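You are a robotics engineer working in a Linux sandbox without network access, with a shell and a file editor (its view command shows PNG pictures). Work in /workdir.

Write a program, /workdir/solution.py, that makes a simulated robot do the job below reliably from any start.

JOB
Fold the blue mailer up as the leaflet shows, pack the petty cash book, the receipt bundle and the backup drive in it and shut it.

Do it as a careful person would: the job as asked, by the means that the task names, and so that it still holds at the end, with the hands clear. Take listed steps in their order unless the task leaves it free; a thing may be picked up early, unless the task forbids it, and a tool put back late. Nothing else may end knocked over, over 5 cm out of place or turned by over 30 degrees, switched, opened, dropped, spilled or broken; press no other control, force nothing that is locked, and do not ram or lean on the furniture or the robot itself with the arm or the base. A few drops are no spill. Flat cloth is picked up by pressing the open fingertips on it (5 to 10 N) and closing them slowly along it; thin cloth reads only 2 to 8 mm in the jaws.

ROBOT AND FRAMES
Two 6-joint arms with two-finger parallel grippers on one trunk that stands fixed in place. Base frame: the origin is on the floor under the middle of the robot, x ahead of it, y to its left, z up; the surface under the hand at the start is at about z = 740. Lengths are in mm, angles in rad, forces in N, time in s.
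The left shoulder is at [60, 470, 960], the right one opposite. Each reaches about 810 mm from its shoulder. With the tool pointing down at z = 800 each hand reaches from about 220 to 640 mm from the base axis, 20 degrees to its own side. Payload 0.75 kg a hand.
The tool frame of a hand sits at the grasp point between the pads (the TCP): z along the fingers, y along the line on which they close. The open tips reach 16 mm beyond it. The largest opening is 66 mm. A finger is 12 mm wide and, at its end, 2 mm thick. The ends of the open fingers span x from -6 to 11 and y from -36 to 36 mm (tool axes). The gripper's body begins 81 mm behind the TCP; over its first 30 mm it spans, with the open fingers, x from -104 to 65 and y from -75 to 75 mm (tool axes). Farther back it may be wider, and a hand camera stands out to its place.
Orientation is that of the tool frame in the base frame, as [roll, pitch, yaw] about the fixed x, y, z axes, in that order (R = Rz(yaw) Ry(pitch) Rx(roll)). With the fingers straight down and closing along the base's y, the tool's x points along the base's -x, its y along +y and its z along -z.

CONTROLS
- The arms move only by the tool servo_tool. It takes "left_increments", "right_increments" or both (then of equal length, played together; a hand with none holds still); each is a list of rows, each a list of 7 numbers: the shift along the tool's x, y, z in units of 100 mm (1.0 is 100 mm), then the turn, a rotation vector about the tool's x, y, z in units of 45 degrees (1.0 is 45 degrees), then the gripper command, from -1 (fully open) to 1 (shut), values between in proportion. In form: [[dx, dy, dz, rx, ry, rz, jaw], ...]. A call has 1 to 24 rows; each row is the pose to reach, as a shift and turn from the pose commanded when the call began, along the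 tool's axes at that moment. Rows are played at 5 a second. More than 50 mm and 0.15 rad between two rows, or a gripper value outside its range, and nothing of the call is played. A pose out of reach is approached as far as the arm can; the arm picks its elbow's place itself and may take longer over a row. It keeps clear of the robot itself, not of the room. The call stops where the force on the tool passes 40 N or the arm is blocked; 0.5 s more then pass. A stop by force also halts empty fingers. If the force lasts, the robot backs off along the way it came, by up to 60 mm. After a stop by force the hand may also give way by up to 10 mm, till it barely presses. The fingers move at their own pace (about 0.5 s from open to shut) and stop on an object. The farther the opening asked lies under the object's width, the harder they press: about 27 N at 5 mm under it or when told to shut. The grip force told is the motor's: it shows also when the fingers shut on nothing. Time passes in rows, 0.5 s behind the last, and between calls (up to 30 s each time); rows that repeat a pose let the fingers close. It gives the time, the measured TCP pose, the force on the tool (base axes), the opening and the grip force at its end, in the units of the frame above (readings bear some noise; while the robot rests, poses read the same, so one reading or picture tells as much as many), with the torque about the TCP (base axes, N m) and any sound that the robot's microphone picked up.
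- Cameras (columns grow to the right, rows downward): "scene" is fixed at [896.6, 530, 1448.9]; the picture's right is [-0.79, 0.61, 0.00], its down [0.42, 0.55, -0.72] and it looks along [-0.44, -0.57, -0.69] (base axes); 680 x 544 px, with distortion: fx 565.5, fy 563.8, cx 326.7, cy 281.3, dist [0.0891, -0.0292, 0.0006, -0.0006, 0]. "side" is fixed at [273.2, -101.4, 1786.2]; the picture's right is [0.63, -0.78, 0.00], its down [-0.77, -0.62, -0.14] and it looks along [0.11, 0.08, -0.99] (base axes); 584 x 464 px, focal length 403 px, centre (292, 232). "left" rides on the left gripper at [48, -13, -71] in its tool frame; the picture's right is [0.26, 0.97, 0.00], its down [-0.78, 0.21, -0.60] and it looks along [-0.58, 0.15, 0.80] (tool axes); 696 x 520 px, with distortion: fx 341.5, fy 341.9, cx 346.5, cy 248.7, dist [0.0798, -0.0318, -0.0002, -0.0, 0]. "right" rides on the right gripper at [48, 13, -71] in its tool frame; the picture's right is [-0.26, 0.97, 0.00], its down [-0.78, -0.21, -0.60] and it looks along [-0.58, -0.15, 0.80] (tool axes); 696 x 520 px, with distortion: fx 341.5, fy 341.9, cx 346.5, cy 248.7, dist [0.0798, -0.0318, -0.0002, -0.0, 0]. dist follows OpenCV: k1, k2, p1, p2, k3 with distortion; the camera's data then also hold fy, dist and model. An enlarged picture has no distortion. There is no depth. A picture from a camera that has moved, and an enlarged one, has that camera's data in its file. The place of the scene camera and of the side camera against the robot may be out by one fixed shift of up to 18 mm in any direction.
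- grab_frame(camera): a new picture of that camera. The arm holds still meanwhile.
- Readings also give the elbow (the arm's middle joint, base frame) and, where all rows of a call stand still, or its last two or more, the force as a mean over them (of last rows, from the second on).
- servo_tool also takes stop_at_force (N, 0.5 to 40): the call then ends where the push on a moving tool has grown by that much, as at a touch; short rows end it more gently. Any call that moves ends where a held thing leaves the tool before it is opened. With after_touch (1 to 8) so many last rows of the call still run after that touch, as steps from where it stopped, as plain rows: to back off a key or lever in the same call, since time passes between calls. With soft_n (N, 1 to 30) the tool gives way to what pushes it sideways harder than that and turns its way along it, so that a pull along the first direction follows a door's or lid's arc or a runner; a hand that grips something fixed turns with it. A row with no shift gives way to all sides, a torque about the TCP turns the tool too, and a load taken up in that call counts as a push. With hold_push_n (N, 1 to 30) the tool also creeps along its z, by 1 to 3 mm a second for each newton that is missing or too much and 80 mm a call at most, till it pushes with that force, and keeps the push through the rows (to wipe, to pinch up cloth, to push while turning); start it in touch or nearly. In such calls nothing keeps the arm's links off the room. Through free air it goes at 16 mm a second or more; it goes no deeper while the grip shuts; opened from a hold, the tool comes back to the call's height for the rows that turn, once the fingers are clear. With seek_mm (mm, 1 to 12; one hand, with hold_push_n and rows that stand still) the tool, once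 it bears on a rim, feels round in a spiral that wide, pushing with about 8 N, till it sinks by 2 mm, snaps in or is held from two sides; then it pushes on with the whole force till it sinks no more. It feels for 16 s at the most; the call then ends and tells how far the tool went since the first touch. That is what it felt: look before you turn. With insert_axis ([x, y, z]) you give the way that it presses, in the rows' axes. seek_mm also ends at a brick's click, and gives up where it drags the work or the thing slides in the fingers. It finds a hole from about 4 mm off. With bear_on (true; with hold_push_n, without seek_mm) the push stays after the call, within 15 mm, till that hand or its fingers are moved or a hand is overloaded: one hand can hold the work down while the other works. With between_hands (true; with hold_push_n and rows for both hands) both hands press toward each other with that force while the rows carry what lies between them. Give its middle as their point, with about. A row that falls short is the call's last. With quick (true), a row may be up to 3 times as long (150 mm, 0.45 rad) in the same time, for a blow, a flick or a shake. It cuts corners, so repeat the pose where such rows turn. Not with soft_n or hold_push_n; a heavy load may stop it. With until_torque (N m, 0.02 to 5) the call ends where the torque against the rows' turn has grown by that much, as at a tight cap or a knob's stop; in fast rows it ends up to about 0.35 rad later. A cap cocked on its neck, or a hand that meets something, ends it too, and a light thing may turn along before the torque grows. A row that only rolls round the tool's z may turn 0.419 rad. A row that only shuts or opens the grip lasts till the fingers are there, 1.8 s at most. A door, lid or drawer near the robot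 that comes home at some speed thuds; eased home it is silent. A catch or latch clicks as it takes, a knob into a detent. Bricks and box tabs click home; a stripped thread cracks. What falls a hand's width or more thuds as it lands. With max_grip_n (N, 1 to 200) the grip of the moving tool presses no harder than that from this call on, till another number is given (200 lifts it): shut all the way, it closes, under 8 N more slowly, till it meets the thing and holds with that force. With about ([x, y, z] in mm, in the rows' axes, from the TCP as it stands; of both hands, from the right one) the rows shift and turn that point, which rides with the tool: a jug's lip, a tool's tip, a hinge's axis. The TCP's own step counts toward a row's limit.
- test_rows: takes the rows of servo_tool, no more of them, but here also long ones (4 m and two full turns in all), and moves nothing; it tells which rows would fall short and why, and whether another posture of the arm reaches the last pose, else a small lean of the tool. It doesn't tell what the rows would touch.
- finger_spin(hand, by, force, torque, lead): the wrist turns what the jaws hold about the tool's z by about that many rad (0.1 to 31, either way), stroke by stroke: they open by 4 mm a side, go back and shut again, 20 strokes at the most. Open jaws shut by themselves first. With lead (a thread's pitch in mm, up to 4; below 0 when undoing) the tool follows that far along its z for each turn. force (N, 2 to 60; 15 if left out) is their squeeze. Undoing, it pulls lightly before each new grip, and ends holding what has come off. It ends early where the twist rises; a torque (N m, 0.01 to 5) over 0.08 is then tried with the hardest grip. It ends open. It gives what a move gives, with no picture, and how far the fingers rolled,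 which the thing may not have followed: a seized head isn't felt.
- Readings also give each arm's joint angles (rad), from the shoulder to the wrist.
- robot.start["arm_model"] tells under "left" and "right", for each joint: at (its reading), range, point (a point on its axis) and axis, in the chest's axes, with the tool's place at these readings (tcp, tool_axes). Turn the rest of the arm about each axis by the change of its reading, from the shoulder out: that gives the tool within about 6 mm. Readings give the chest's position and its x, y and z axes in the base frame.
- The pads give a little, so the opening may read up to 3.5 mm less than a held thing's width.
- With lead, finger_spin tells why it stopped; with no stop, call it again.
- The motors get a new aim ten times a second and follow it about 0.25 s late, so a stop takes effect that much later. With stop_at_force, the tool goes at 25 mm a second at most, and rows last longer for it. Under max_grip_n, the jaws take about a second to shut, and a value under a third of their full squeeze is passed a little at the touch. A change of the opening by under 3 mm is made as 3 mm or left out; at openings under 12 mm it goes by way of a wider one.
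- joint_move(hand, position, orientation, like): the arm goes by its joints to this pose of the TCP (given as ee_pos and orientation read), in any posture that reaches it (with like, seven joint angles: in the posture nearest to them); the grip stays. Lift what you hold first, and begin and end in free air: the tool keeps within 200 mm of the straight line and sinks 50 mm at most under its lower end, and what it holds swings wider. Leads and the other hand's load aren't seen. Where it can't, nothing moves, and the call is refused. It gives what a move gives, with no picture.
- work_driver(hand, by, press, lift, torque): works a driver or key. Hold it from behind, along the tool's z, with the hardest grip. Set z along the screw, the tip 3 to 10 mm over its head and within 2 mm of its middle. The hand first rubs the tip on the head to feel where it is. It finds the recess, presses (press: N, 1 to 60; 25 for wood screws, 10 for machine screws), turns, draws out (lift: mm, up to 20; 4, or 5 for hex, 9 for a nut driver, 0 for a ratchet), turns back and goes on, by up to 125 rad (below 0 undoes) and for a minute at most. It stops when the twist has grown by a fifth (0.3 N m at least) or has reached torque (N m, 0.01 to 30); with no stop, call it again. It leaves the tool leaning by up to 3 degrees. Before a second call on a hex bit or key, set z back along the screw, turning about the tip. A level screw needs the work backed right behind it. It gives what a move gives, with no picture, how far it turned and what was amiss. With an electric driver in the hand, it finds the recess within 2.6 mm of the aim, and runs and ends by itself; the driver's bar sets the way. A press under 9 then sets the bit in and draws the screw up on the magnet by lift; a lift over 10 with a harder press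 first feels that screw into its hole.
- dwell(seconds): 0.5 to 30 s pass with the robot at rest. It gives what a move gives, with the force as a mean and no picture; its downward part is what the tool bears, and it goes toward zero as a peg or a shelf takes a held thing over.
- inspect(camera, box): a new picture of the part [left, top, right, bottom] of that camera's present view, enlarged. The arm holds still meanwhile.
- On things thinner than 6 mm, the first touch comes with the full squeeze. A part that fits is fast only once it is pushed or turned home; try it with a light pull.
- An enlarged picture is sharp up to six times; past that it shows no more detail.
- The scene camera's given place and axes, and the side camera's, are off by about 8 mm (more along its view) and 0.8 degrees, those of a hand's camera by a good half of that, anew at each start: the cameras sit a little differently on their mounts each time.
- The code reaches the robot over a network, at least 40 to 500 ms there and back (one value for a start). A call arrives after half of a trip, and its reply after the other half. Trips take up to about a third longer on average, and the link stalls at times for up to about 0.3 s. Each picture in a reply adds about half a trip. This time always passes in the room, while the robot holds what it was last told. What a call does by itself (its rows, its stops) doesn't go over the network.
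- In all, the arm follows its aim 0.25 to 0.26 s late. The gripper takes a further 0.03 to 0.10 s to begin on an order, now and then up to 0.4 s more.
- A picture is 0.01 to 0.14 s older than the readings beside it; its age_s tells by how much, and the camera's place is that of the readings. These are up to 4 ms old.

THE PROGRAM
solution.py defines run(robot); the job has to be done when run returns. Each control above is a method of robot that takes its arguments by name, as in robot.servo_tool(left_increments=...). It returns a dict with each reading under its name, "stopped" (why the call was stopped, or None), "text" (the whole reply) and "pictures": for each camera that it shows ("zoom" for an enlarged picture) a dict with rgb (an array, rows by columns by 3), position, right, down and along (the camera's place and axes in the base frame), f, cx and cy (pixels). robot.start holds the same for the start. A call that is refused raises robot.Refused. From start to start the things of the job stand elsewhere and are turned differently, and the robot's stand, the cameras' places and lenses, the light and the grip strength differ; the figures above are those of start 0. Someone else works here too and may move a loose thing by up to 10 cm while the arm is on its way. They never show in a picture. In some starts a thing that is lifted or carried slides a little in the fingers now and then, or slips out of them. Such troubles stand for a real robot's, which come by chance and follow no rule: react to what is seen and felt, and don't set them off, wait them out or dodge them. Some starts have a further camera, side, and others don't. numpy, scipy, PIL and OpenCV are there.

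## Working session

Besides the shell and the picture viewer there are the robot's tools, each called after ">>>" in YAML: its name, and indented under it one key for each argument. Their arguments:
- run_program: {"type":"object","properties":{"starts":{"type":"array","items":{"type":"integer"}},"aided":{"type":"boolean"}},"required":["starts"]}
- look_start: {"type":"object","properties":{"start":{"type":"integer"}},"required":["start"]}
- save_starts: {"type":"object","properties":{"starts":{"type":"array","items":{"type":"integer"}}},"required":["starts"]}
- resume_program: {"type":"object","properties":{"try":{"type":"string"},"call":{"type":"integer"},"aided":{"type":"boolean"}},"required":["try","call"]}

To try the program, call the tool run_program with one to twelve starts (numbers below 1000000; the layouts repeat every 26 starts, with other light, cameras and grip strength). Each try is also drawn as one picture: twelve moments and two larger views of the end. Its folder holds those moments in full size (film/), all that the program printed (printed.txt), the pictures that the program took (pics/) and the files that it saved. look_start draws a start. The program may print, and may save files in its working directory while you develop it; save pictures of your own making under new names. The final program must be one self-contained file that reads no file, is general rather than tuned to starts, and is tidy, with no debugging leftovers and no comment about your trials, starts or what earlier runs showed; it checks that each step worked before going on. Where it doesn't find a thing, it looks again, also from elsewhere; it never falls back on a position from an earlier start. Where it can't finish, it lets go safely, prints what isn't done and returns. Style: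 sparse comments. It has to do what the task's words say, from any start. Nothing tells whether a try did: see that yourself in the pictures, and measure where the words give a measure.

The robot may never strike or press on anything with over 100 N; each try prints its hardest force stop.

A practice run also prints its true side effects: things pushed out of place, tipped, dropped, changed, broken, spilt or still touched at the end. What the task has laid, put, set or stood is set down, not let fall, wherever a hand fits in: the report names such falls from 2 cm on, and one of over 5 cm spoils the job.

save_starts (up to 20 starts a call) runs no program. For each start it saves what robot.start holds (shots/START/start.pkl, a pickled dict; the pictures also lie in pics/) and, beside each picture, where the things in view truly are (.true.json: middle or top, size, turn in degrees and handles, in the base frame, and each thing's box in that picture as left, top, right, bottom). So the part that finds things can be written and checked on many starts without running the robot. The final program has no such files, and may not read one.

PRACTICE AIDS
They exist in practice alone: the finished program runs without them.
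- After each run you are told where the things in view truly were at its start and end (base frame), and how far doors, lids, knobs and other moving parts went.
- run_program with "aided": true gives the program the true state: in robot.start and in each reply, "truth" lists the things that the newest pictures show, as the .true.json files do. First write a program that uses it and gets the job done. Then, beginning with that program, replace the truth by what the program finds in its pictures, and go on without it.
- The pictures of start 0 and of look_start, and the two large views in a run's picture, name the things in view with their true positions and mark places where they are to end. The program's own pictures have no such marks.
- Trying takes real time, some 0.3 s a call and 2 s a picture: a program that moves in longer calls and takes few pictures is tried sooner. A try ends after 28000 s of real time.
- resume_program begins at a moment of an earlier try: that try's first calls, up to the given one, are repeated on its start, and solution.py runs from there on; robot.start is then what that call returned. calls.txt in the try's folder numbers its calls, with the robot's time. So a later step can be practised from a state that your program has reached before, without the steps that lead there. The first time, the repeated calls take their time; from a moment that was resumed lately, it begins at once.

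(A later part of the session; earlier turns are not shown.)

```bash
cd /workdir; ls; wc -l src/*.py; cat tmp/tk5.txt | tail -30; ps aux | grep python | head
```

```text
__pycache__
an1.py
an2.py
bt1.py
c1.py
c10.py
c2.py
c3.py
c4.py
c5.py
c6.py
c7.py
c8.py
c9.py
cal.pkl
cal1.py
cal2.py
cal3.py
chk.py
cl.py
corner.py
dev.py
devjob.py
devtail.py
dry.py
dump.py
e1.py
e10.py
e11.py
e12.py
e13.py
e14.py
e15.py
e16.py
e17.py
e18.py
e19.py
e2.py
e20.py
e21.py
e22.py
e23.py
e3.py
e4.py
e5.py
e6.py
e7.py
e8.py
e9.py
ed1.py
ed2.py
fo1.py
foot.py
fr.py
fr2.py
fr3.py
fr4.py
fr5.py
geo.py
hh1.py
hull.py
it0.py
it1.py
it2.py
it3.py
it4.py
it5.py
it6.py
it7.py
it8.py
it9.py
ks.py
lg.py
lg2.py
lib0.py
locals.json
mk.sh
mont.py
ob.py
opt.py
pics
plan.py
poses.json
pr.py
runs
s1.py
s2.py
s3.py
s4.py
s5.py
s6.py
s7.py
s8.py
s9.py
shots
sim2d.py
sim3.py
solution.py
src
src_v1
src_v2
src_v3
st.py
start0
t1.py
t2.py
t3.py
t4.py
t5.py
tint.py
tk.py
tk2.py
tk3.py
tk4.py
tk5.py
tmp
vis0.py
x_common.py
  141 src/a_core.py
   91 src/b_box.py
   88 src/c_view.py
  109 src/d_err.py
  266 src/e_rig.py
  193 src/f_track.py
   76 src/f_xitems.py
   59 src/g_cal.py
  830 src/h_job.py
   13 src/z_run.py
 1866 total
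agent     5511  0.0  0.0   4320  2656 ?        S    11:26   0:00 grep python
```

```bash
cd /workdir; sed -n 1,420p src/h_job.py
```

```text
# ---------------------------------------------------------------- the job

FIRST_PLACE, WORK_PLACE = vec(325, 10, 3), vec(405, 0, 0)
LETTER = {1: 'L', -1: 'R'}
SQUEEZES = (2, 3.5, 5, 2, 3.5, 6.5)
# fingertip place, heading, tilt, spin: for looking at the mailer (in its frame) and at the table (in the base frame)
VANTAGE = {'front': ((-47, 285, 190), -80, 25, -80), 'middle': ((50, 285, 190), -100, 25, -100),
           'back': ((133, 285, 190), -80, 25, -80), 'high': ((-86, 201, 287), -52, 37, -52)}
LOOKOUTS = [((255, 430, 990), 0, 0, 0), ((430, 300, 990), 0, 12, 0), ((330, 135, 1000), -90, 8, 0)]
# the leading fingertip's ways round a side flap: v, z, tilt of the tool, gap of the jaws
STAND_UP = [(180, 36, 52, 0), (150, 42, 52, 0), (130, 56, 52, 0), (122, 68, 50, 0), (126, 87, 48, 16), (117, 82.5, 48, 20)]
BREAK_TOP = [(108, 81.5, 47, 26), (101, 78, 45, 32), (96, 71, 40, 36), (94, 63, 34, 38), (93, 54, 26, 36), (95, 45, 22, 36)]
GATHER_CURLED = [(138, 78, 55, 58), (112, 86, 48, 58), (87, 88, 42, 56), (62, 80, 28, 52), (62, 62, 13, 47), (64, 48, 4, 46),
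                 (69, 35, 0, 46)]


def within_reach(s, point, spin=None):
    """A fingertip pose at a point of the base frame, leaning from the shoulder as far as the reach asks."""
    dx, dy = point[:2] - vec(60, 470 * s)
    heading = np.degrees(np.arctan2(dy, dx))
    tilt = np.interp(np.hypot(dx, dy), [525, 620, 700, 750], [6, 23, 40, 55])
    R = attitude(heading, tilt, heading if spin is None else spin)
    return frame(R, point - R @ TIP)


def polar(r, angle, behind=0.0):
    """A point `r` along a panel that stands at `angle`, and `behind` its middle plane: (along the flat, off it)."""
    return vec(r * cosd(angle) + behind * sind(angle), r * sind(angle) - behind * cosd(angle))


def leaned(T, degrees):
    """The pose swung about the jaws' line at the fingertips, which draws the gripper's body back."""
    R = turn(Y, -degrees)
    return T @ frame(R, TIP - R @ TIP)


def leaning(du, dv):
    """Heading and tilt of fingers that go that far along u and v for each mm down."""
    return np.degrees([np.arctan2(dv, du), np.arctan(np.hypot(du, dv))])


def stages(a, b, step):
    return np.linspace(a, b, max(1, int(np.ceil(abs(b - a) / step))) + 1)


class Bench:
    """What is known of the mailer and the things, and the ways of looking, holding and backing off."""

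    def __init__(self, robot):
        self.rig = Rig(robot)
        self.place = None
        self.angles = dict.fromkeys(CREASES, 0.0)
        self.doubts = {}
        self.locked = set()
        self.items = {}
        self.holding = {}
        self.vantage = {}
        self.troubled = False

    # ---- poses in the box's frame, given for the left hand and mirrored for the right

    def ground(self, place=None):
        x, y, yaw = self.place if place is None else place
        return frame(turn(Z, yaw), (x, y, TABLE))

    def at(self, s, point, heading, tilt, spin, finger=0.0):
        """Tool pose with `point` at the fingertips' middle, or `finger` mm from it along the jaws' line."""
        return self.ground() @ hand_pose(s, vec(*point), heading, tilt, spin) @ frame(None, (0, -s * finger, 0))

    def clamp(self, s, panel, angles, point, slant, flipped=False):
        """Tool pose with the jaws across a flap at a point of the flat blank; `slant` turns the fingers toward +u."""
        z, y = vec(sind(slant), -s * cosd(slant), 0), Z * s * (1 if flipped else -1)
        R = np.c_[np.cross(y, z), y, z]
        F = panel_frames(shift(self.ground(), Z * 2.1), {**self.angles, **angles})[panel]
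        return F @ frame(R, vec(point[0], s * point[1], 0) - R @ TIP)

    def near(self, s, spin=-45):
        return self.at(s, (-50, 205, 140), -90, 15, spin)

    def stand_by(self, *sides, vantage='front'):
        self.rig.swing({HAND[s]: [(self.at(s, *VANTAGE[vantage]), OPEN)] for s in sides})
        self.vantage.update(dict.fromkeys(sides, vantage))

    def look_out(self, hands, n=0):
        self.rig.swing({h: [(hand_pose(SIDE[h], *LOOKOUTS[n]), OPEN)] for h in hands})

    # ---- looking

    def expect(self, spread=15, **angles):
        self.angles.update(angles)
        self.doubts.update(dict.fromkeys(angles, spread))

    def views(self):
        frames = panel_frames(on_table(*self.place), self.angles)
        points = np.vstack([apply(frames[name], np.pad(p[3], ((0, 0), (0, 1)))) for name, p in PANELS.items()])
        points = np.vstack([points + d for d in block((-35, 35), (-35, 35), (0, 35))])
        return [self.rig.zoom(c, points) for c in self.rig.fixed] + [self.rig.look(h) for h in HANDS]

    def observe(self):
        """Finds the mailer's place and angles; where that is unclear, the free hands look from elsewhere too."""
        rig, views = self.rig, self.views()
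        state = np.r_[self.place, [self.angles[name] for name in CREASES]]
        spreads = np.r_[3, 3, 1, [0.1 if name in self.locked else self.doubts.get(name, 2 + 2 * (abs(self.angles[name]) > 3))
                                  for name in CREASES]]
        needed = np.r_[40, [4 * (name in self.doubts and name[:3] != 'top') for name in CREASES]]
        free = [s for s in (1, -1) if s not in self.holding]
        others = [v for v in ('high', 'middle', 'front') if v != self.vantage.get(free[0])]
        for vantage in (*others[:2], None):
            best, found, shown = track(views, state, spreads)
            if found[0] < 0.45 * shown[0]:
                views += [rig.look(c) for c in rig.fixed]
                best, found, shown = track(views, state, spreads, far=True)
                state[:3] = best[:3]
            self.place, clear = best[:3], found >= np.maximum(needed, 0.45 * shown * (needed > 0))
            if clear.all() or not vantage:
                break
            with suppress(Failed):
                self.stand_by(*free, vantage=vantage)
            views += [rig.look(HAND[s]) for s in free]
        if found[0] < 0.3 * shown[0]:
            raise Failed('the mailer was not seen clearly')
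        self.angles.update(zip(CREASES, best[3:]))
        self.doubts = {}

    def locate(self, names):
        """Finds things on the table, from one lookout after the other; gives those that were not found."""
        rig, close, far = self.rig, [], []
        for n in range(len(LOOKOUTS) + 1):
            close += [rig.look(h) for h in HANDS]
            far += [rig.look(c) for c in rig.fixed]
            found = {name: best_of(find_item(name, views, (500, 0), (300, 620)) for views in (close + far, close))
                     for name in names}
            self.items.update({name: place for name, (score, place) in found.items() if score > 0.51})
            names = [name for name in names if found[name][0] < (0.57 if n < len(LOOKOUTS) else 0.51)]
            if not names or n == len(LOOKOUTS):
                return names
            self.look_out(HANDS, n)

    def find(self, *names):
        missing = self.locate(names)
        if missing:
            raise Failed(f'the {missing[0]} was not found')

    # ---- trying and backing off

    def see_to(self, what, done, action, settings):
        """Acts with one setting after the other, until the pictures show that it has worked."""
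        for setting in settings:
            if done():
                return
            try:
                action(setting)
            except Failed as trouble:
                print(f'Trouble with {what}: {trouble}')
                self.recover()
            self.observe()
        if not done():
            raise Failed(f'{what} did not succeed')

    def recover(self):
        self.troubled = True
        self.doubts = {**{name: 20 for name in CREASES if name not in self.locked and abs(self.angles[name]) > 3}, **self.doubts}
        for _ in range(3):
            self.back_off()
            with suppress(Failed):
                return self.stand_by(1, -1)

    def back_off(self):
        """Frees the card and draws the hands back the way that their fingers point."""
        rig = self.rig
        for s in sorted((1, -1), key=lambda s: s in self.holding):
            h = HAND[s]
            with suppress(Failed):
                rig.relax(h)
                gripping = rig.jaw[h] > jaw_for(30) and rig.width(h) > 0.8
                rig.grip(h, jaw_for(rig.width(h) + 30) if gripping else rig.jaw[h])
                if s in self.holding:
                    self.lift_off([h], 20)
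            with suppress(Failed):
                rig.go(h, rig.pose(h) @ frame(None, -65 * Z), step=15)
            with suppress(Failed):
                rig.go(h, shift(rig.pose(h), Z * max(TABLE + 140 - rig.tip(h)[2], 10)), step=20)
        self.holding = {}

    # ---- pressing and dragging

    def press_on(self, poses, force):
        """Sets shut fingertips down from just above and bears on what lies under them."""
        self.rig.move({h: [shift(T, Z * 13)] for h, T in poses.items()})
        self.rig.move({h: [T] for h, T in poses.items()}, step=3)
        self.rig.press({h: -force * Z for h in poses})

    def lift_off(self, hands, height):
        rig = self.rig
        rig.relax(*hands)
        rig.move({h: [shift(rig.goal[h], Z * z) for z in (4, 12, height)] for h in hands}, step=25)

    def drag(self, paths, force, step):
        self.rig.swing({h: [(shift(path[0], Z * 70), SHUT)] for h, path in paths.items()})
        self.press_on({h: path[0] for h, path in paths.items()}, force)
        self.rig.move({h: path[1:] for h, path in paths.items()}, step=step)
        self.lift_off(list(paths), 70)

    def hold(self, s, point, angles, force):
        """One fingertip holds the blank down while the other hand works."""
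        if self.holding.get(s) != point:
            self.let_go()
            h, T = HAND[s], self.at(s, (*point, 1), *angles)
            self.rig.swing({h: [(self.near(s, np.clip(angles[2], -150, 60)), SHUT), shift(T, Z * 95)]})
            self.holding[s] = point
            self.press_on({h: T}, force)
            self.observe()

    def let_go(self, vantage='front'):
        for s in list(self.holding):
            self.lift_off([HAND[s]], 110)
            self.stand_by(s, vantage=vantage)
            del self.holding[s]


class Job(Bench):

    def get_ready(self):
        self.place = calibrate(self.rig)
        self.clear_table()

    def clear_table(self):
        """Slides the three things aside, within easy reach and out of the blank's way."""
        self.find(*THINGS)
        spots = {}
        for s in (1, -1):
            names = sorted((n for n in THINGS if s * (self.items[n][1] - self.place[1]) > 0), key=lambda n: self.items[n][0])
            for name, x in zip(names, (285, 435, 560)[len(names) == 1:]):
                spots[name] = s, vec(x, np.clip(0.75 * self.place[1] + 470 * s, -480, 480))
        for _ in range(8):
            paths, names = {}, []
            for name, (s, spot) in spots.items():
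                here = self.items[name][:2]
                if HAND[s] not in paths and np.linalg.norm(here - spot) > 35:
                    via = spot + (20, -120 * s) if here[0] > 480 and s * (spot[1] - here[1]) > 150 else (here + spot) / 2
                    points = np.vstack([np.linspace(here, via, 4), np.linspace(via, spot, 4)[1:]])
                    paths[HAND[s]] = [within_reach(s, vec(*p, TABLE + THICK - 1)) for p in points]
                    names.append(name)
            if not paths:
                return
            try:
                self.drag(paths, 4, 12)
            except Failed as trouble:
                print(f'Trouble with sliding things aside: {trouble}')
                self.back_off()
            self.look_out(paths)
            self.find(*THINGS)
        raise Failed('the things could not be slid aside')

    def shift_blank(self, target, limits, point, spin):
        def slide(_):
            self.let_go()
            places = np.linspace(self.place, target + np.clip(target - self.place, (-3, -7, -3), (3, 7, 3)), 5)
            self.drag({HAND[s]: [within_reach(s, apply(self.ground(p), (point[0], s * point[1], 1)), p[2] + s * spin)
                                 for p in places] for s in (1, -1)}, 7, 7)
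            self.place = target
            self.stand_by(1, -1)
        self.see_to('sliding the blank into place', lambda: np.linalg.norm((self.place - target) / limits) < 1, slide, range(5))

    def keep_in_place(self):
        """Slides the mailer back by its flat side flaps where it has wandered; more exactly after trouble."""
        if max(self.angles['outerL'], self.angles['outerR']) < 8:
            self.shift_blank(WORK_PLACE, (11, 15, 4) if self.troubled else (16, 24, 6.5), (-15, 160), -140)
        self.troubled = False

    # ---- getting a flap off the table

    def pry(self, s, u, root, length, end, squeeze):
        """Lifts a flap by a light pressure on its edge, so that its crease keeps it off the table."""
        def tip(r, z):
            return self.at(s, (u, root + r + 6, z), -90, 7, 0, 33)
        rig, h = self.rig, HAND[s]
        inward = -1.15 * s * (squeeze - 2) * self.ground()[:3, 1]
        rig.swing({h: [(tip(length, 75), OPEN)]})
        rig.go(h, tip(length, 10))
        rig.settle(h, tries=2)
        rig.go(h, tip(length, -2), step=2)
        table = rig.pose(h)[2, 3] - tip(length, 0)[2, 3]
        rig.relax(h, lift=0.1)
        rig.grip(h, SHUT, 2)
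        rig.go(h, tip(length, table - 2), step=2)
        rig.press({h: inward - 6 * Z}, rows=1)
        if squeeze > 2:
            rig.grip(h, SHUT, squeeze)
        self.note('squeezed', h)
        rig.load[h] = inward
        rig.go(h, *[tip(*(polar(length, a) + (0, table))) for a in stages(0, end, 7)], step=3)
        self.note('pried', h)
        rig.wait(4)
        rig.grip(h, OPEN)
        rig.load[h] = np.zeros(3)
        rig.go(h, shift(rig.goal[h], Z * 30))

    def catch(self, h, T, angle):
        """Slides the lower open finger under a flap that stands at `angle` and shuts the jaws on it."""
        rig, above = self.rig, shift(T, Z * np.clip(60 * sind(angle) - 10, 0, 6))
        outside = shift(above, -45 * unit(T[:3, 2] * (1, 1, 0)))
        rig.swing({h: [(shift(outside, Z * 70), OPEN)]})
        rig.go(h, outside, step=20)
        rig.settle(h, tries=3)
        rig.go(h, above, step=6)
        rig.go(h, (above, jaw_for(45)), (T, jaw_for(16)))
        rig.grip(h, SHUT)
        self.note('caught', h)
        if rig.width(h) < 0.8:
            raise Failed('the jaws missed the flap')

    def slip_off(self, *hands):
        rig = self.rig
        rig.move({h: [(rig.goal[h], jaw_for(34))] * 2 + [rig.goal[h] @ frame(None, -70 * Z)] for h in hands}, step=20)

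    # ---- front and back walls

    def pry_wing(self, squeeze):
        self.hold(-1, (185, 45), (-50, 22, -60), 22)
        self.pry(1, 208, 97, 60.5, 36 if self.angles['wingL'] < 6 else 44, squeeze)
        self.expect(wingL=max(self.angles['wingL'], 12))
        self.stand_by(1, vantage='back')

    def start_back_wall(self, enough):
        def grip(wall, wing):
            return self.clamp(1, 'wingL', {'back': wall, 'lid': 0, 'wingL': wing}, (185, 135), slant, flipped=True)
        rig, begin = self.rig, self.angles['back'] * (self.angles['back'] > 8)
        if not begin:
            self.shift_blank(FIRST_PLACE, (11, 18, 7.5), (100, 135), -15)
        self.see_to('lifting a wing', lambda: self.angles['wingL'] > enough or begin, self.pry_wing, (5, 3.5, 6.5, 2, 5))
        self.hold(-1, (-28, 65), (-35, 13, -90), 20)
        for slant in (-15, -11, -7, -3):
            if rig.reaches('left', shift(grip(begin, 44), vec(12, 45, 70))):
                break
        rig.swing({'left': [self.at(1, (170, 210, 120), -100, 25, -100)]})
        self.catch('left', grip(begin, 44), self.angles['wingL'] + begin)
        rig.go('left', *[grip(a, 44 - 0.35 * a) for a in stages(begin, 112, 8)], step=10)
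        rig.wait(5)
        self.note('top', 'left')
        rig.go('left', *[grip(a, 5) for a in stages(112, 68, 8)], step=14)
        self.slip_off('left')
        self.expect(back=52, wingL=16)
        self.stand_by(1)
        self.let_go()

    def hold_middle(self):
        self.hold(-1, (24, 40), (-90, 22, 100), 24)

    def pry_ear(self, squeeze):
        self.keep_in_place()
        self.hold_middle()
        self.pry(1, -96, 105, 62.5, 45, squeeze)
        self.expect(earFL=20)
        self.stand_by(1)

    def start_front_wall(self, enough):
        def grip(wall, ear):
            return self.clamp(1, 'earFL', {'front': wall, 'earFL': ear}, (-103, 143), 15)
        begin = self.angles['front'] * (self.angles['front'] > 8)
        self.see_to('lifting an ear', lambda: self.angles['earFL'] > enough or begin, self.pry_ear, SQUEEZES)
        self.hold_middle()
        self.catch('left', grip(begin, 44), self.angles['earFL'] + begin)
        self.rig.go('left', *[grip(a, 44 + 0.18 * a) for a in stages(begin, 64, 8)], step=10)
        self.rig.wait(4)
        self.note('top', 'left')
        self.rig.go('left', grip(52, 48), grip(42, 42), step=14)
        self.slip_off('left')
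        self.expect(front=35, earFL=32)
        self.stand_by(1)

    def flatten_ear(self, end):
        def tip(a, above=3):
            F = panel_frames(frame(None, Z * 2.1), {**self.angles, 'earFL': a})['earFL']
            return self.at(1, apply(F, (-104, 153, above)), -90, 12, -20)
        rig = self.rig
        self.hold_middle()
        rig.swing({'left': [(shift(tip(40), Z * 70), SHUT)]})
        rig.go('left', tip(self.angles['earFL'], 14), tip(end), step=8)
        rig.wait(4)
        self.note('flat', 'left')
        rig.go('left', shift(tip(10), Z * 70), step=20)
        self.expect(earFL=8, front=self.angles['front'] - 7)
        self.stand_by(1)

    def crease_front_wall(self, end):
        def tip(a):
            lean, below = np.interp(a, [14, 45, 100, 150], [6, 12, 5, 0]), np.interp(a, [14, 60], [14, 11])
            r, z = polar(68.7, a, 1.4) - (below * np.tan(np.radians(lean + 4)) + np.interp(a, [25, 60], [4, 0]), below)
            if a > 70:
                r, z = polar(57, a, 2)
            return self.at(1, (-66.5 - r, 38, z + 2), *leaning(*np.tan(np.radians([lean, -15]))), 90, 33)
        rig = self.rig
        self.keep_in_place()
        self.hold_middle()
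        rig.press({'right': -13 * Z}, rows=2)  # an ear may lever the floor up on its way over the side flap
        begin = min(self.angles['front'], 75)
        outside = shift(tip(begin), -11 * self.ground()[:3, 0])
        rig.swing({'left': [(self.near(1, 30), OPEN), shift(outside, Z * 60)]})
        rig.go('left', outside, step=15)
        rig.go('left', *[tip(a) for a in stages(begin, end, 14)], step=7)
        rig.settle('left', tries=1)
        rig.wait(5)
        self.note('front held', 'left')
        rig.go('left', *[tip(a) for a in stages(end, 76, 20)], shift(tip(76), Z * 60), step=15)
        self.expect(front=88, earFL=-22, earFR=-22)
        rig.swing({'left': [self.near(1)]})
        self.stand_by(1, vantage='middle')

    def push_back_wall(self, s, end, seconds):
        def rod(a, v=84):
            behind, *angles = (np.interp(a, [100, 150], ends) for ends in ((6, 2.5), (-100, -135), (65, 36), (-100, -90)))
            u, z = polar(76, a, behind)
            return self.at(s, (66.5 + u, v, z + 2), *angles)
        rig, h, begin = self.rig, HAND[s], np.interp(self.angles['back'], [0, 55, 70, 80], [-8, 47, 54, 64])
        rig.swing({h: [(self.at(s, (20, 250, 140), -100, 40, -100), SHUT), shift(rod(begin, 220), Z * 50)]})
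        rig.go(h, rod(begin, 190), rod(begin, 120))
        rig.go(h, rod(begin), *[rod(a) for a in stages(begin, end, 11)[1:]], step=7)
```

```bash
cd /workdir; sed -n 420,840p src/h_job.py
```

```text
        rig.go(h, rod(begin), *[rod(a) for a in stages(begin, end, 11)[1:]], step=7)
        if seconds:
            rig.settle(h, tries=2)
            rig.wait(seconds)
        self.note('back held', h)
        rig.go(h, *[rod(a) for a in stages(end, 74, 15)], rod(74, 215), step=15)
        self.expect(back=88)
        self.stand_by(s)

    def crease_back_wall(self, end):
        self.keep_in_place()
        self.hold(-1, (-20, 160), (-90, 40, -120), 20)
        self.push_back_wall(1, end, 5)
        self.expect(earBL=-20, earBR=-20, wingL=18)

    def raise_walls(self):
        angles = self.angles
        self.observe()
        self.see_to('lifting the back wall', lambda: angles['back'] > 38, self.start_back_wall, (7.5, 11, 11, 7.5))
        self.shift_blank(WORK_PLACE, (11, 15, 5), (-10, 140), -75)
        self.mark('pose2')
        self.see_to('lifting the front wall', lambda: angles['front'] > 22, self.start_front_wall, (12, 18, 18, 12))
        self.see_to('flattening an ear', lambda: angles['earFL'] < 16, self.flatten_ear, (-12, -16, -20))
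        self.mark('frontstart')
        self.see_to('folding the front wall', lambda: angles['front'] > 84, self.crease_front_wall, (155, 157, 160, 165))
        self.mark('front')
        self.see_to('folding the back wall', lambda: angles['back'] > 85, self.crease_back_wall, (156, 160, 164, 168))

    # ---- ears and side walls

    def hold_floor(self, s):
        self.hold(s, (-12, 55), (-90, 10, -180), 20)

    def crease_ear(self, s, k, end):
        """Pushes a front (k = -1) or back (k = 1) ear round into the box."""
        def tip(a):
            v, u = polar(52, a, 5)
            if k < 0:
                angles = np.interp(a, [-20, 15, 35, 80], [-84, -76, -76, -88]), 47, np.interp(a, [-20, 15], [-80, -60])
            else:
                angles = np.interp(a, [0, 55, 105, 143], [-110, -88, -88, -75]), 54, np.interp(a, [105, 143], [0, 10])
            return self.at(s, (k * (66.5 - u), 105 + v, 25), *angles)
        rig, h, name = self.rig, HAND[s], 'ear' + 'FB'[k > 0] + LETTER[s]
        self.keep_in_place()
        self.hold_floor(-s)
        ear = min(self.angles[name], 70)
        begin = ear - (20 + 0.7 * max(88 - self.angles['back'], 0) if k > 0 else 26)
        entry = tip(begin)
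        if k < 0 and ear < 25:  # from the front, so that the finger's flank passes the ear's end
            u, v, _ = apply(panel_frames(np.eye(4), self.angles)[name], (-110, s * 167.5, 0))
            entry, begin = self.at(s, (u - 28, s * v - 14, 25), -87, 47, -85), ear + 12
        outside = entry @ frame(None, (-45 if k > 0 else -25) * Z)
        rig.swing({h: [(shift(outside, Z * 60), SHUT)]})
        rig.go(h, outside, entry)
        rig.go(h, *[tip(a) for a in stages(begin, end, 15)], step=7)
        rig.settle(h, tries=1)
        rig.wait(5)
        self.note(name + ' held', h)
        rig.go(h, *[tip(a) for a in stages(end, 70, 20)], tip(70) @ frame(None, -70 * Z), step=15)
        self.expect(**{name: 86})
        self.stand_by(s)

    def fold_ears(self, sides=(1, -1)):
        for s in sides:
            for k in (-1, 1):
                self.see_to('folding an ear', lambda: self.angles['ear' + 'FB'[k > 0] + LETTER[s]] > 78,
                            lambda end: self.crease_ear(s, k, end), (148, 155, 160))

    def square_walls(self, s):
        """Nudges both walls upright: where they lean out, the ears stand too high for the side wall to roll over."""
        def tip(u, z=58):
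            return self.at(s, (u, 50, z), -90, 10, 0)
        rig, h = self.rig, HAND[s]
        self.hold_floor(-s)
        self.push_back_wall(s, 91, 0)
        rig.swing({h: [(tip(-102, 105), SHUT)]})
        rig.go(h, tip(-102))
        rig.go(h, tip(-88), tip(-73), step=5)
        self.note('front nudged', h)
        rig.go(h, tip(-98), tip(-98, 105), step=15)
        self.expect(6, front=88)
        self.stand_by(s)

    def side_angles(self, s):
        return [self.angles[name + LETTER[s]] for name in ('outer', 'top', 'inner')]

    def pry_side(self, s, squeeze):
        self.hold_floor(-s)
        self.pry(s, -12, 184.2, 67.3, 55, squeeze)
        self.expect(20, **{'top' + LETTER[s]: 12, 'inner' + LETTER[s]: 12})
        self.stand_by(s)

    def side_lean(self, s):
        return 16 - np.clip(0.55 * s * self.place[2], 0, 4.5)  # keeps the wrist from passing straight

    def raise_outer(self, s, end):
        """Clamps the lifted end of a side flap and draws the outer wall up by it."""
        def grip(a):
            bend = np.interp(a, [0, 75], [22, 13])
            return self.clamp(s, 'inner' + k, {'outer' + k: a, 'top' + k: bend, 'inner' + k: bend}, (-22, 222), self.side_lean(s))
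        rig, h, k = self.rig, HAND[s], LETTER[s]
        self.see_to('lifting a side flap', lambda: sum(self.side_angles(s)) > 15, lambda force: self.pry_side(s, force), SQUEEZES)
        self.mark('pried' + k)
        self.hold_floor(-s)
        angles = self.side_angles(s)
        begin = angles[0] * (angles[0] > 8)
        self.catch(h, grip(begin), sum(angles))
        self.expect(30, **{'outer' + k: 44, 'top' + k: 17, 'inner' + k: 17})
        rig.go(h, *[grip(a) for a in stages(begin, end, 8)], step=10)
        rig.wait(4)
        self.note('outer held', *HANDS)
        rig.go(h, *[grip(a) for a in stages(end, 46, 10)], step=14)
        self.slip_off(h)
        self.stand_by(s)

    def jaws(self, s, *way, shut=False):
        return [(leaned(self.at(s, (-22, v, z), -90, tilt, 0, -gap / 2), self.side_lean(s)), SHUT if shut else jaw_for(gap))
                for v, z, tilt, gap in way]

    def curl_side(self, s, higher):
        """The leading fingertip curls the side flap over the ears, until it hangs between the jaws."""
        rig, h, fresh = self.rig, HAND[s], sum(self.side_angles(s)[1:]) < 65
        way = np.add(STAND_UP, (0, higher, 0, 0)) if fresh else GATHER_CURLED
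        rig.swing({h: self.jaws(s, np.add(way[0], (49, 60, 0, 0)))})
        rig.go(h, *self.jaws(s, way[0]), step=15)
        rig.go(h, *self.jaws(s, *way[1:]), step=6)
        if fresh:  # only a push just above the wall's narrow top bends both of its creases
            rig.settle(h, tries=3)
            self.note('stood up', h)
            rig.go(h, *self.jaws(s, *np.add(BREAK_TOP, (0, higher, 0, 0))), step=4)
            rig.wait(3.5)
            self.note('top held', h)
            rig.go(h, *self.jaws(s, (77, 53, 16, 46), (64, 54, 8, 60), (60, 52, 4, 62), (68, 36, 0, 55)), step=6)

    def roll_side(self, s, higher):
        """Curls the flap, pinches it and rocks its tabs into their slots."""
        rig, h, names = self.rig, HAND[s], [name + LETTER[s] for name in ('outer', 'top', 'inner')]
        self.hold_floor(-s)
        self.doubts.update(dict.fromkeys(names, 50))
        self.curl_side(s, higher)
        rig.go(h, *self.jaws(s, (77, 22, -2, 47), (80, 7, -2, 44)), step=6)
        self.angles.update(dict.fromkeys(names, 90))
        self.note('roll', h)
        rig.go(h, *self.jaws(s, (81, 9, -3, 36), (83, 12, -3, 31), (102, 12, -3, 0), (104, 13, 0, 0), *[(105, 15, 2, 0)] * 2), step=3)
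        self.note('pinched', h)
        for tilt, outward, down in ((-8, 3, 10), (-13, 6, 15)):
            if rig.clicks < 2:
                rig.press({h: s * outward * self.ground()[:3, 1] - down * Z}, rows=2)
                rig.go(h, *self.jaws(s, *[(100.5, 14 + tilt / 4, tilt, 5.5 - tilt)] * 3, shut=True), step=3)
                self.note('rocked', h)
        rig.press({h: -6 * Z}, rows=2)  # with no load at all the hand would lift the box
        rig.grip(h, jaw_for(rig.width(h) + 16))
        rig.load[h] = np.zeros(3)
        rig.go(h, *self.jaws(s, (88, 20, 0, 34), (88, 100, 0, 34)), step=15)
        self.stand_by(s)

    def press_side(self, s):
        self.hold_floor(-s)
        h, T = HAND[s], leaned(self.at(s, (-5, 103, 73), -90, 0, 0), 25)
        self.rig.swing({h: [(shift(T, Z * 50), SHUT)]})
        self.press_on({h: T}, 24)
        self.note('pressed', h)
        self.rig.relax(h)
        self.rig.grip(h, jaw_for(26))  # the tips may have slipped astride the wall
        self.lift_off([h], 50)
        self.expect(50, **{name + LETTER[s]: 90 for name in ('outer', 'top', 'inner')})
        self.stand_by(s)

    def raise_side(self, s, again):
        self.keep_in_place()
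        self.fold_ears([s])
        self.hold_floor(-s)
        with suppress(Failed):
            self.see_to('squaring the walls', lambda: min(self.angles['front'], self.angles['back']) > 86 or again,
                        self.square_walls, [s])
        self.see_to('flattening a wing', lambda: self.angles['wing' + LETTER[s]] < 7,
                    lambda end: self.turn_wings([s], end, -2), (-18, -24, -30))
        self.see_to('raising an outer wall', lambda: self.side_angles(s)[0] > 33, lambda end: self.raise_outer(s, end),
                    (78, 82, 86))
        self.mark('raised' + LETTER[s])

    def fold_side(self, s):
        def standing():
            outer, top, inner = self.side_angles(s)
            return outer > 80 and top + inner > 160

        def attempt(n):
            if not standing():
                rig.clicks = 0
                self.raise_side(s, n)
            if rig.clicks < 2:
                self.roll_side(s, min(3 * n, 6))
                self.observe()
            if standing():
                self.press_side(s)
                pressed.append(n)
        rig, pressed = self.rig, []
        self.see_to('rolling a side wall in', lambda: pressed and standing() and rig.clicks >= 2, attempt, range(5))
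        self.locked |= {name + LETTER[s] for name in ('earF', 'earB', 'outer', 'top', 'inner')}
        if {'outerL', 'outerR'} <= self.locked:
            self.locked |= {'front', 'back'}
        self.angles.update(dict.fromkeys(self.locked, 90.0))

    # ---- packing

    def take(self, name, s):
        """Grips a thing across its width and lifts it a little; gives the pose in which it was gripped."""
        def grasp(z, spin=None):
            x, y, yaw = self.items[name]
            return hand_pose(s, vec(x, s * y, TABLE + z), 0, 0, wrap((s * yaw if spin is None else spin) + 45, 180) - 45)
        rig, h, looks = self.rig, HAND[s], [(0, None)]
        for spin, back in ((None, 30), (None, 130), (130, 130), (45, 130), (-40, 130)):  # a lamp's glare hides it from some sides
            with suppress(Failed):
                rig.swing({h: [(grasp(115, spin) @ frame(None, back * X), OPEN)]})
                looks.append(find_item(name, [rig.look(h)], self.items[name][:2], (30, 30)))
            if looks[-1][0] >= 0.5:
                break
        score, place = best_of(looks)
        if score < 0.42:
            raise Failed(f'the {name} is not where it was')
        self.items[name] = place
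        rig.swing({h: [grasp(60)]})
        rig.go(h, grasp(28))
        rig.settle(h)
        rig.go(h, grasp(4), step=6)
        rig.grip(h, SHUT, 20)
        self.note('gripped', h)
        if not self.carries(h):
            rig.grip(h, OPEN)
            raise Failed(f'the jaws missed the {name}')
        rig.go(h, grasp(30), step=10)
        return grasp(4)

    def carries(self, h):
        return 45 < self.rig.width(h) < 61

    def put_in(self, name, again):
        """Lays a thing on those in the box; tells whether it is in there."""
        def over(z, v=12):
            return self.at(s, (np.interp(z, [40, 62], [-9, -22]), v, z), 0, 0, -90)
        if again and self.in_box(name):
            return True
        s = 1 if self.items[name][1] > self.place[1] else -1
        rig, h, floor = self.rig, HAND[s], CARD + THINGS.index(name) * THICK + 4
        origin = self.take(name, s)
        try:
            rig.swing({h: [over(30, 260), over(100, 200)]})
            if not self.carries(h):
                raise Failed(f'the {name} slipped')
            rig.go(h, over(100), over(62), over(floor + 14), step=22)
            rig.settle(h, within=2, tries=1)
            rig.go(h, over(floor - 2), step=4)
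        except Failed:
            if self.carries(h):
                rig.go(h, shift(rig.pose(h), Z * (TABLE + 110 - rig.tip(h)[2])))
                rig.swing({h: [over(110, 260), shift(origin, Z * 30)]})
                rig.go(h, origin, step=6)
            rig.grip(h, OPEN)
            raise
        self.note('set', h)
        set_down = self.carries(h)
        rig.grip(h, jaw_for(64))
        rig.go(h, over(max(floor + 14, 40)), over(62), over(100), over(115, 150), step=22)
        self.stand_by(s)
        return set_down

    def in_box(self, name):
        """Looks for a thing that has moved or slipped: on the table, and then among those in the box."""
        if not self.locate([name]):
            return np.all(np.abs(apply(inv(self.ground()), (*self.items[name][:2], TABLE))[:2]) < (HALF_U, HALF_V))
        top = TABLE + CARD + THICK * (THINGS.index(name) + 1)
        if find_item(name, [self.rig.look(c) for c in (*self.rig.fixed, *HANDS)], self.place[:2], (45, 75), top)[0] < 0.33:
            raise Failed(f'the {name} was not found')
        return True

    def pack(self, name):
        results = [False]
        self.let_go()
        self.see_to(f'packing the {name}', lambda: results[-1], lambda n: results.append(self.put_in(name, n)), range(5))

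    # ---- the lid

    def turn_wings(self, sides, end, rest):
        """Clamps lid wings, holds them at `end` until the creases have set, and lets go at `rest`."""
        def grip(s, a):
            return self.clamp(s, 'wing' + LETTER[s], {'wing' + LETTER[s]: a}, (220, 137), -53)
        rig, hands = self.rig, [HAND[s] for s in sides]
        if any(s in self.holding for s in sides):
            self.let_go()
        begin = {s: self.angles['wing' + LETTER[s]] for s in sides}
        rig.swing({HAND[s]: [(shift(self.near(s), Z * 60), jaw_for(50)), grip(s, begin[s]) @ frame(None, -70 * Z)] for s in sides})
        rig.move({HAND[s]: [grip(s, begin[s]), (grip(s, begin[s]), SHUT), grip(s, begin[s])] for s in sides}, step=15)
        self.note('wings', *hands)
        count = len(stages(begin[sides[0]], end, 9))
        rig.move({HAND[s]: [grip(s, a) for a in np.linspace(begin[s], end, count)] for s in sides}, step=12)
        rig.wait(4)
        self.note('wings held', *hands)
        rig.move({HAND[s]: [grip(s, a) for a in stages(end, rest, 12)] for s in sides}, step=15)
        self.slip_off(*hands)
        self.expect(**{'wing' + LETTER[s]: rest for s in sides})
        self.stand_by(*sides)

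    def crease_wings(self, end):
        """Pinches each wing against the lid."""
        def jaws(s, a, out=0):
            v, u = polar(45, a, 2)
            gap = (u + 2) / 0.95 + np.interp(a, [50, 90, 110], [16, 4, 0]) if a > 50 else 54
            lean = (lid[0] - 66.5) * 1.0
            return self.at(s, (66.5 + lean - u, 97 + v + out, lid[2]), -108, 65, -108, -gap / 2), jaw_for(gap)
        rig, sides = self.rig, (1, -1)
        lid = apply(panel_frames(frame(None, Z * 2.1), self.angles)['lid'], (214, 0, 0))
        begin = min(self.angles['wingL'], self.angles['wingR'], 85) - 12
        rig.swing({HAND[s]: [jaws(s, begin, 70)] for s in sides})
        rig.move({HAND[s]: [jaws(s, begin, 10)] for s in sides})
        rig.move({HAND[s]: [jaws(s, a) for a in stages(begin, end, 12)] for s in sides}, step=5)
        rig.wait(6)
        self.note('wings pinched', *HANDS)
        rig.move({HAND[s]: [jaws(s, a) for a in stages(end, 80, 20)] + [jaws(s, 80, 100)] for s in sides}, step=12)
        self.expect(wingL=93, wingR=93)
        self.stand_by(1, -1, vantage='high')

    def fold_wings(self):
        def short(enough):
            return [s for s in (1, -1) if self.angles['wing' + LETTER[s]] < enough]
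        self.see_to('turning the wings', lambda: not short(38), lambda _: self.turn_wings(short(38), 92, 54), range(3))
        self.mark('wings0')
        self.see_to('folding the wings', lambda: not short(86), self.crease_wings, (157, 162, 166))

    def hold_wall(self):
        """The right hand lays both open fingertips on its side wall, clear of the lid."""
        if not self.holding:
            T = self.at(-1, (0, 106, 76), -90, 70, -90)
            self.rig.swing({'right': [(shift(T, self.ground()[:3, :3] @ vec(0, -25, 50)), OPEN)]})
            self.rig.go('right', shift(T, Z * 13))
            self.rig.settle('right', tries=3)
            self.holding[-1] = (0, 106)
            self.press_on({'right': T}, 13)
            self.observe()

    def fold_tuck(self, end):
        def grip(a):
            return self.clamp(1, 'tuck', {'lid': self.angles['lid'] - min(self.lid_angle(), 0), 'tuck': a}, (310, 50), -60)
        self.hold_wall()
        rig, begin = self.rig, self.angles['tuck']
        rig.swing({'left': [(shift(self.near(1), Z * 170), OPEN), grip(begin) @ frame(None, -60 * Z)]})
        rig.go('left', grip(begin), (grip(begin), SHUT), grip(begin), step=15)
        self.note('tuck gripped', 'left')
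        rig.go('left', *[grip(a) for a in stages(begin, end, 9)], step=12)
        rig.wait(4)
        self.note('tuck held', *HANDS)
        rig.go('left', *[grip(a) for a in stages(end, 0.58 * end, 12)], step=15)
        self.slip_off('left')
        self.expect(tuck=0.58 * end)
        self.stand_by(1, vantage='high')

    def lid_angle(self):
        return self.angles['back'] + self.angles['lid'] - 90

    def shut_lid(self, force):
        """One finger steers the tuck flap in behind the front wall while the other presses the lid down."""
        def astride(lid, tuck, above=0):
            z, u = polar(LID, lid) + polar(40, lid + tuck, 1.4)
            lean = np.interp(lid, [30, 65], [0, 22])
            gap = np.clip((40 * sind(tuck) + 1.4) / cosd(lid - lean), np.interp(lid, [20, 45], [64, 44]), 64)
            angles = leaning(np.tan(np.radians(lean)), np.interp(lid, [0, 45], [-0.8, -0.1]))
            return self.at(1, (66.5 - u, 5, 70.2 + z + above), *angles, -90, -gap / 2), jaw_for(gap)

        def on_lid(lid, r=100, lean=0, above=0):
            z, u = polar(r, lid, 1.4)
            return self.at(1, (66.5 - u, 5, 70.2 + z + above), *leaning(np.tan(np.radians(lean)), -0.1), -90, 33), OPEN
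        rig = self.rig
        self.hold_wall()
        lid, tuck = self.lid_angle(), self.angles['tuck']
        if lid < 66:
            over, jaw = astride(lid, tuck, 45)
            rig.swing({'left': [(shift(over, Y * 130), jaw), over]})
            rig.go('left', astride(lid, tuck, 12))
            way = [(lid + t * (55 - lid), np.interp(t, [0, 0.55, 0.82, 1], [tuck + 4, max(tuck + 4, 76), 92, 112]))
                   for t in np.linspace(0, 1, 12)]
            rig.go('left', *[astride(*p) for p in way], step=6)
            rig.settle('left', tries=1)
            self.note('tuck over', *HANDS)
            rig.go('left', astride(60, 113), astride(65, 113), astride(70, 110), step=3)
            self.note('tuck in', *HANDS)
            rig.go('left', on_lid(70, 86, 14), step=4)
            lid = 71
        else:
            rig.swing({'left': [on_lid(lid, above=60)]})
            rig.go('left', on_lid(lid, above=12))
        rig.go('left', *[on_lid(a) for a in stages(lid, 91, 5)], step=4)
        self.note('down', *HANDS)
        rig.press({'left': -force * Z})
        rig.wait(5)
        self.note('pressed', 'left')
        self.lift_off(['left'], 80)
        self.expect(30, lid=90)
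        self.angles['tuck'] = 90
        self.stand_by(1, vantage='high')
        self.let_go('high')

    def close(self):
        self.see_to('folding the tuck flap', lambda: self.angles['tuck'] > 45, self.fold_tuck, (100, 108, 115))
        self.mark('tuck')
        self.see_to('shutting the lid', lambda: self.lid_angle() > 86, self.shut_lid, (12, 16, 20, 20))

    def steps(self):
        return [('making room', self.get_ready), ('raising the front and back walls', self.raise_walls),
                ('folding the ears in', self.fold_ears), ('rolling the right side in', lambda: self.fold_side(-1)),
                ('rolling the left side in', lambda: self.fold_side(1)),
                *[(f'packing the {name}', lambda name=name: self.pack(name)) for name in THINGS],
                ('folding the wings', self.fold_wings), ('shutting the lid', self.close)]
```

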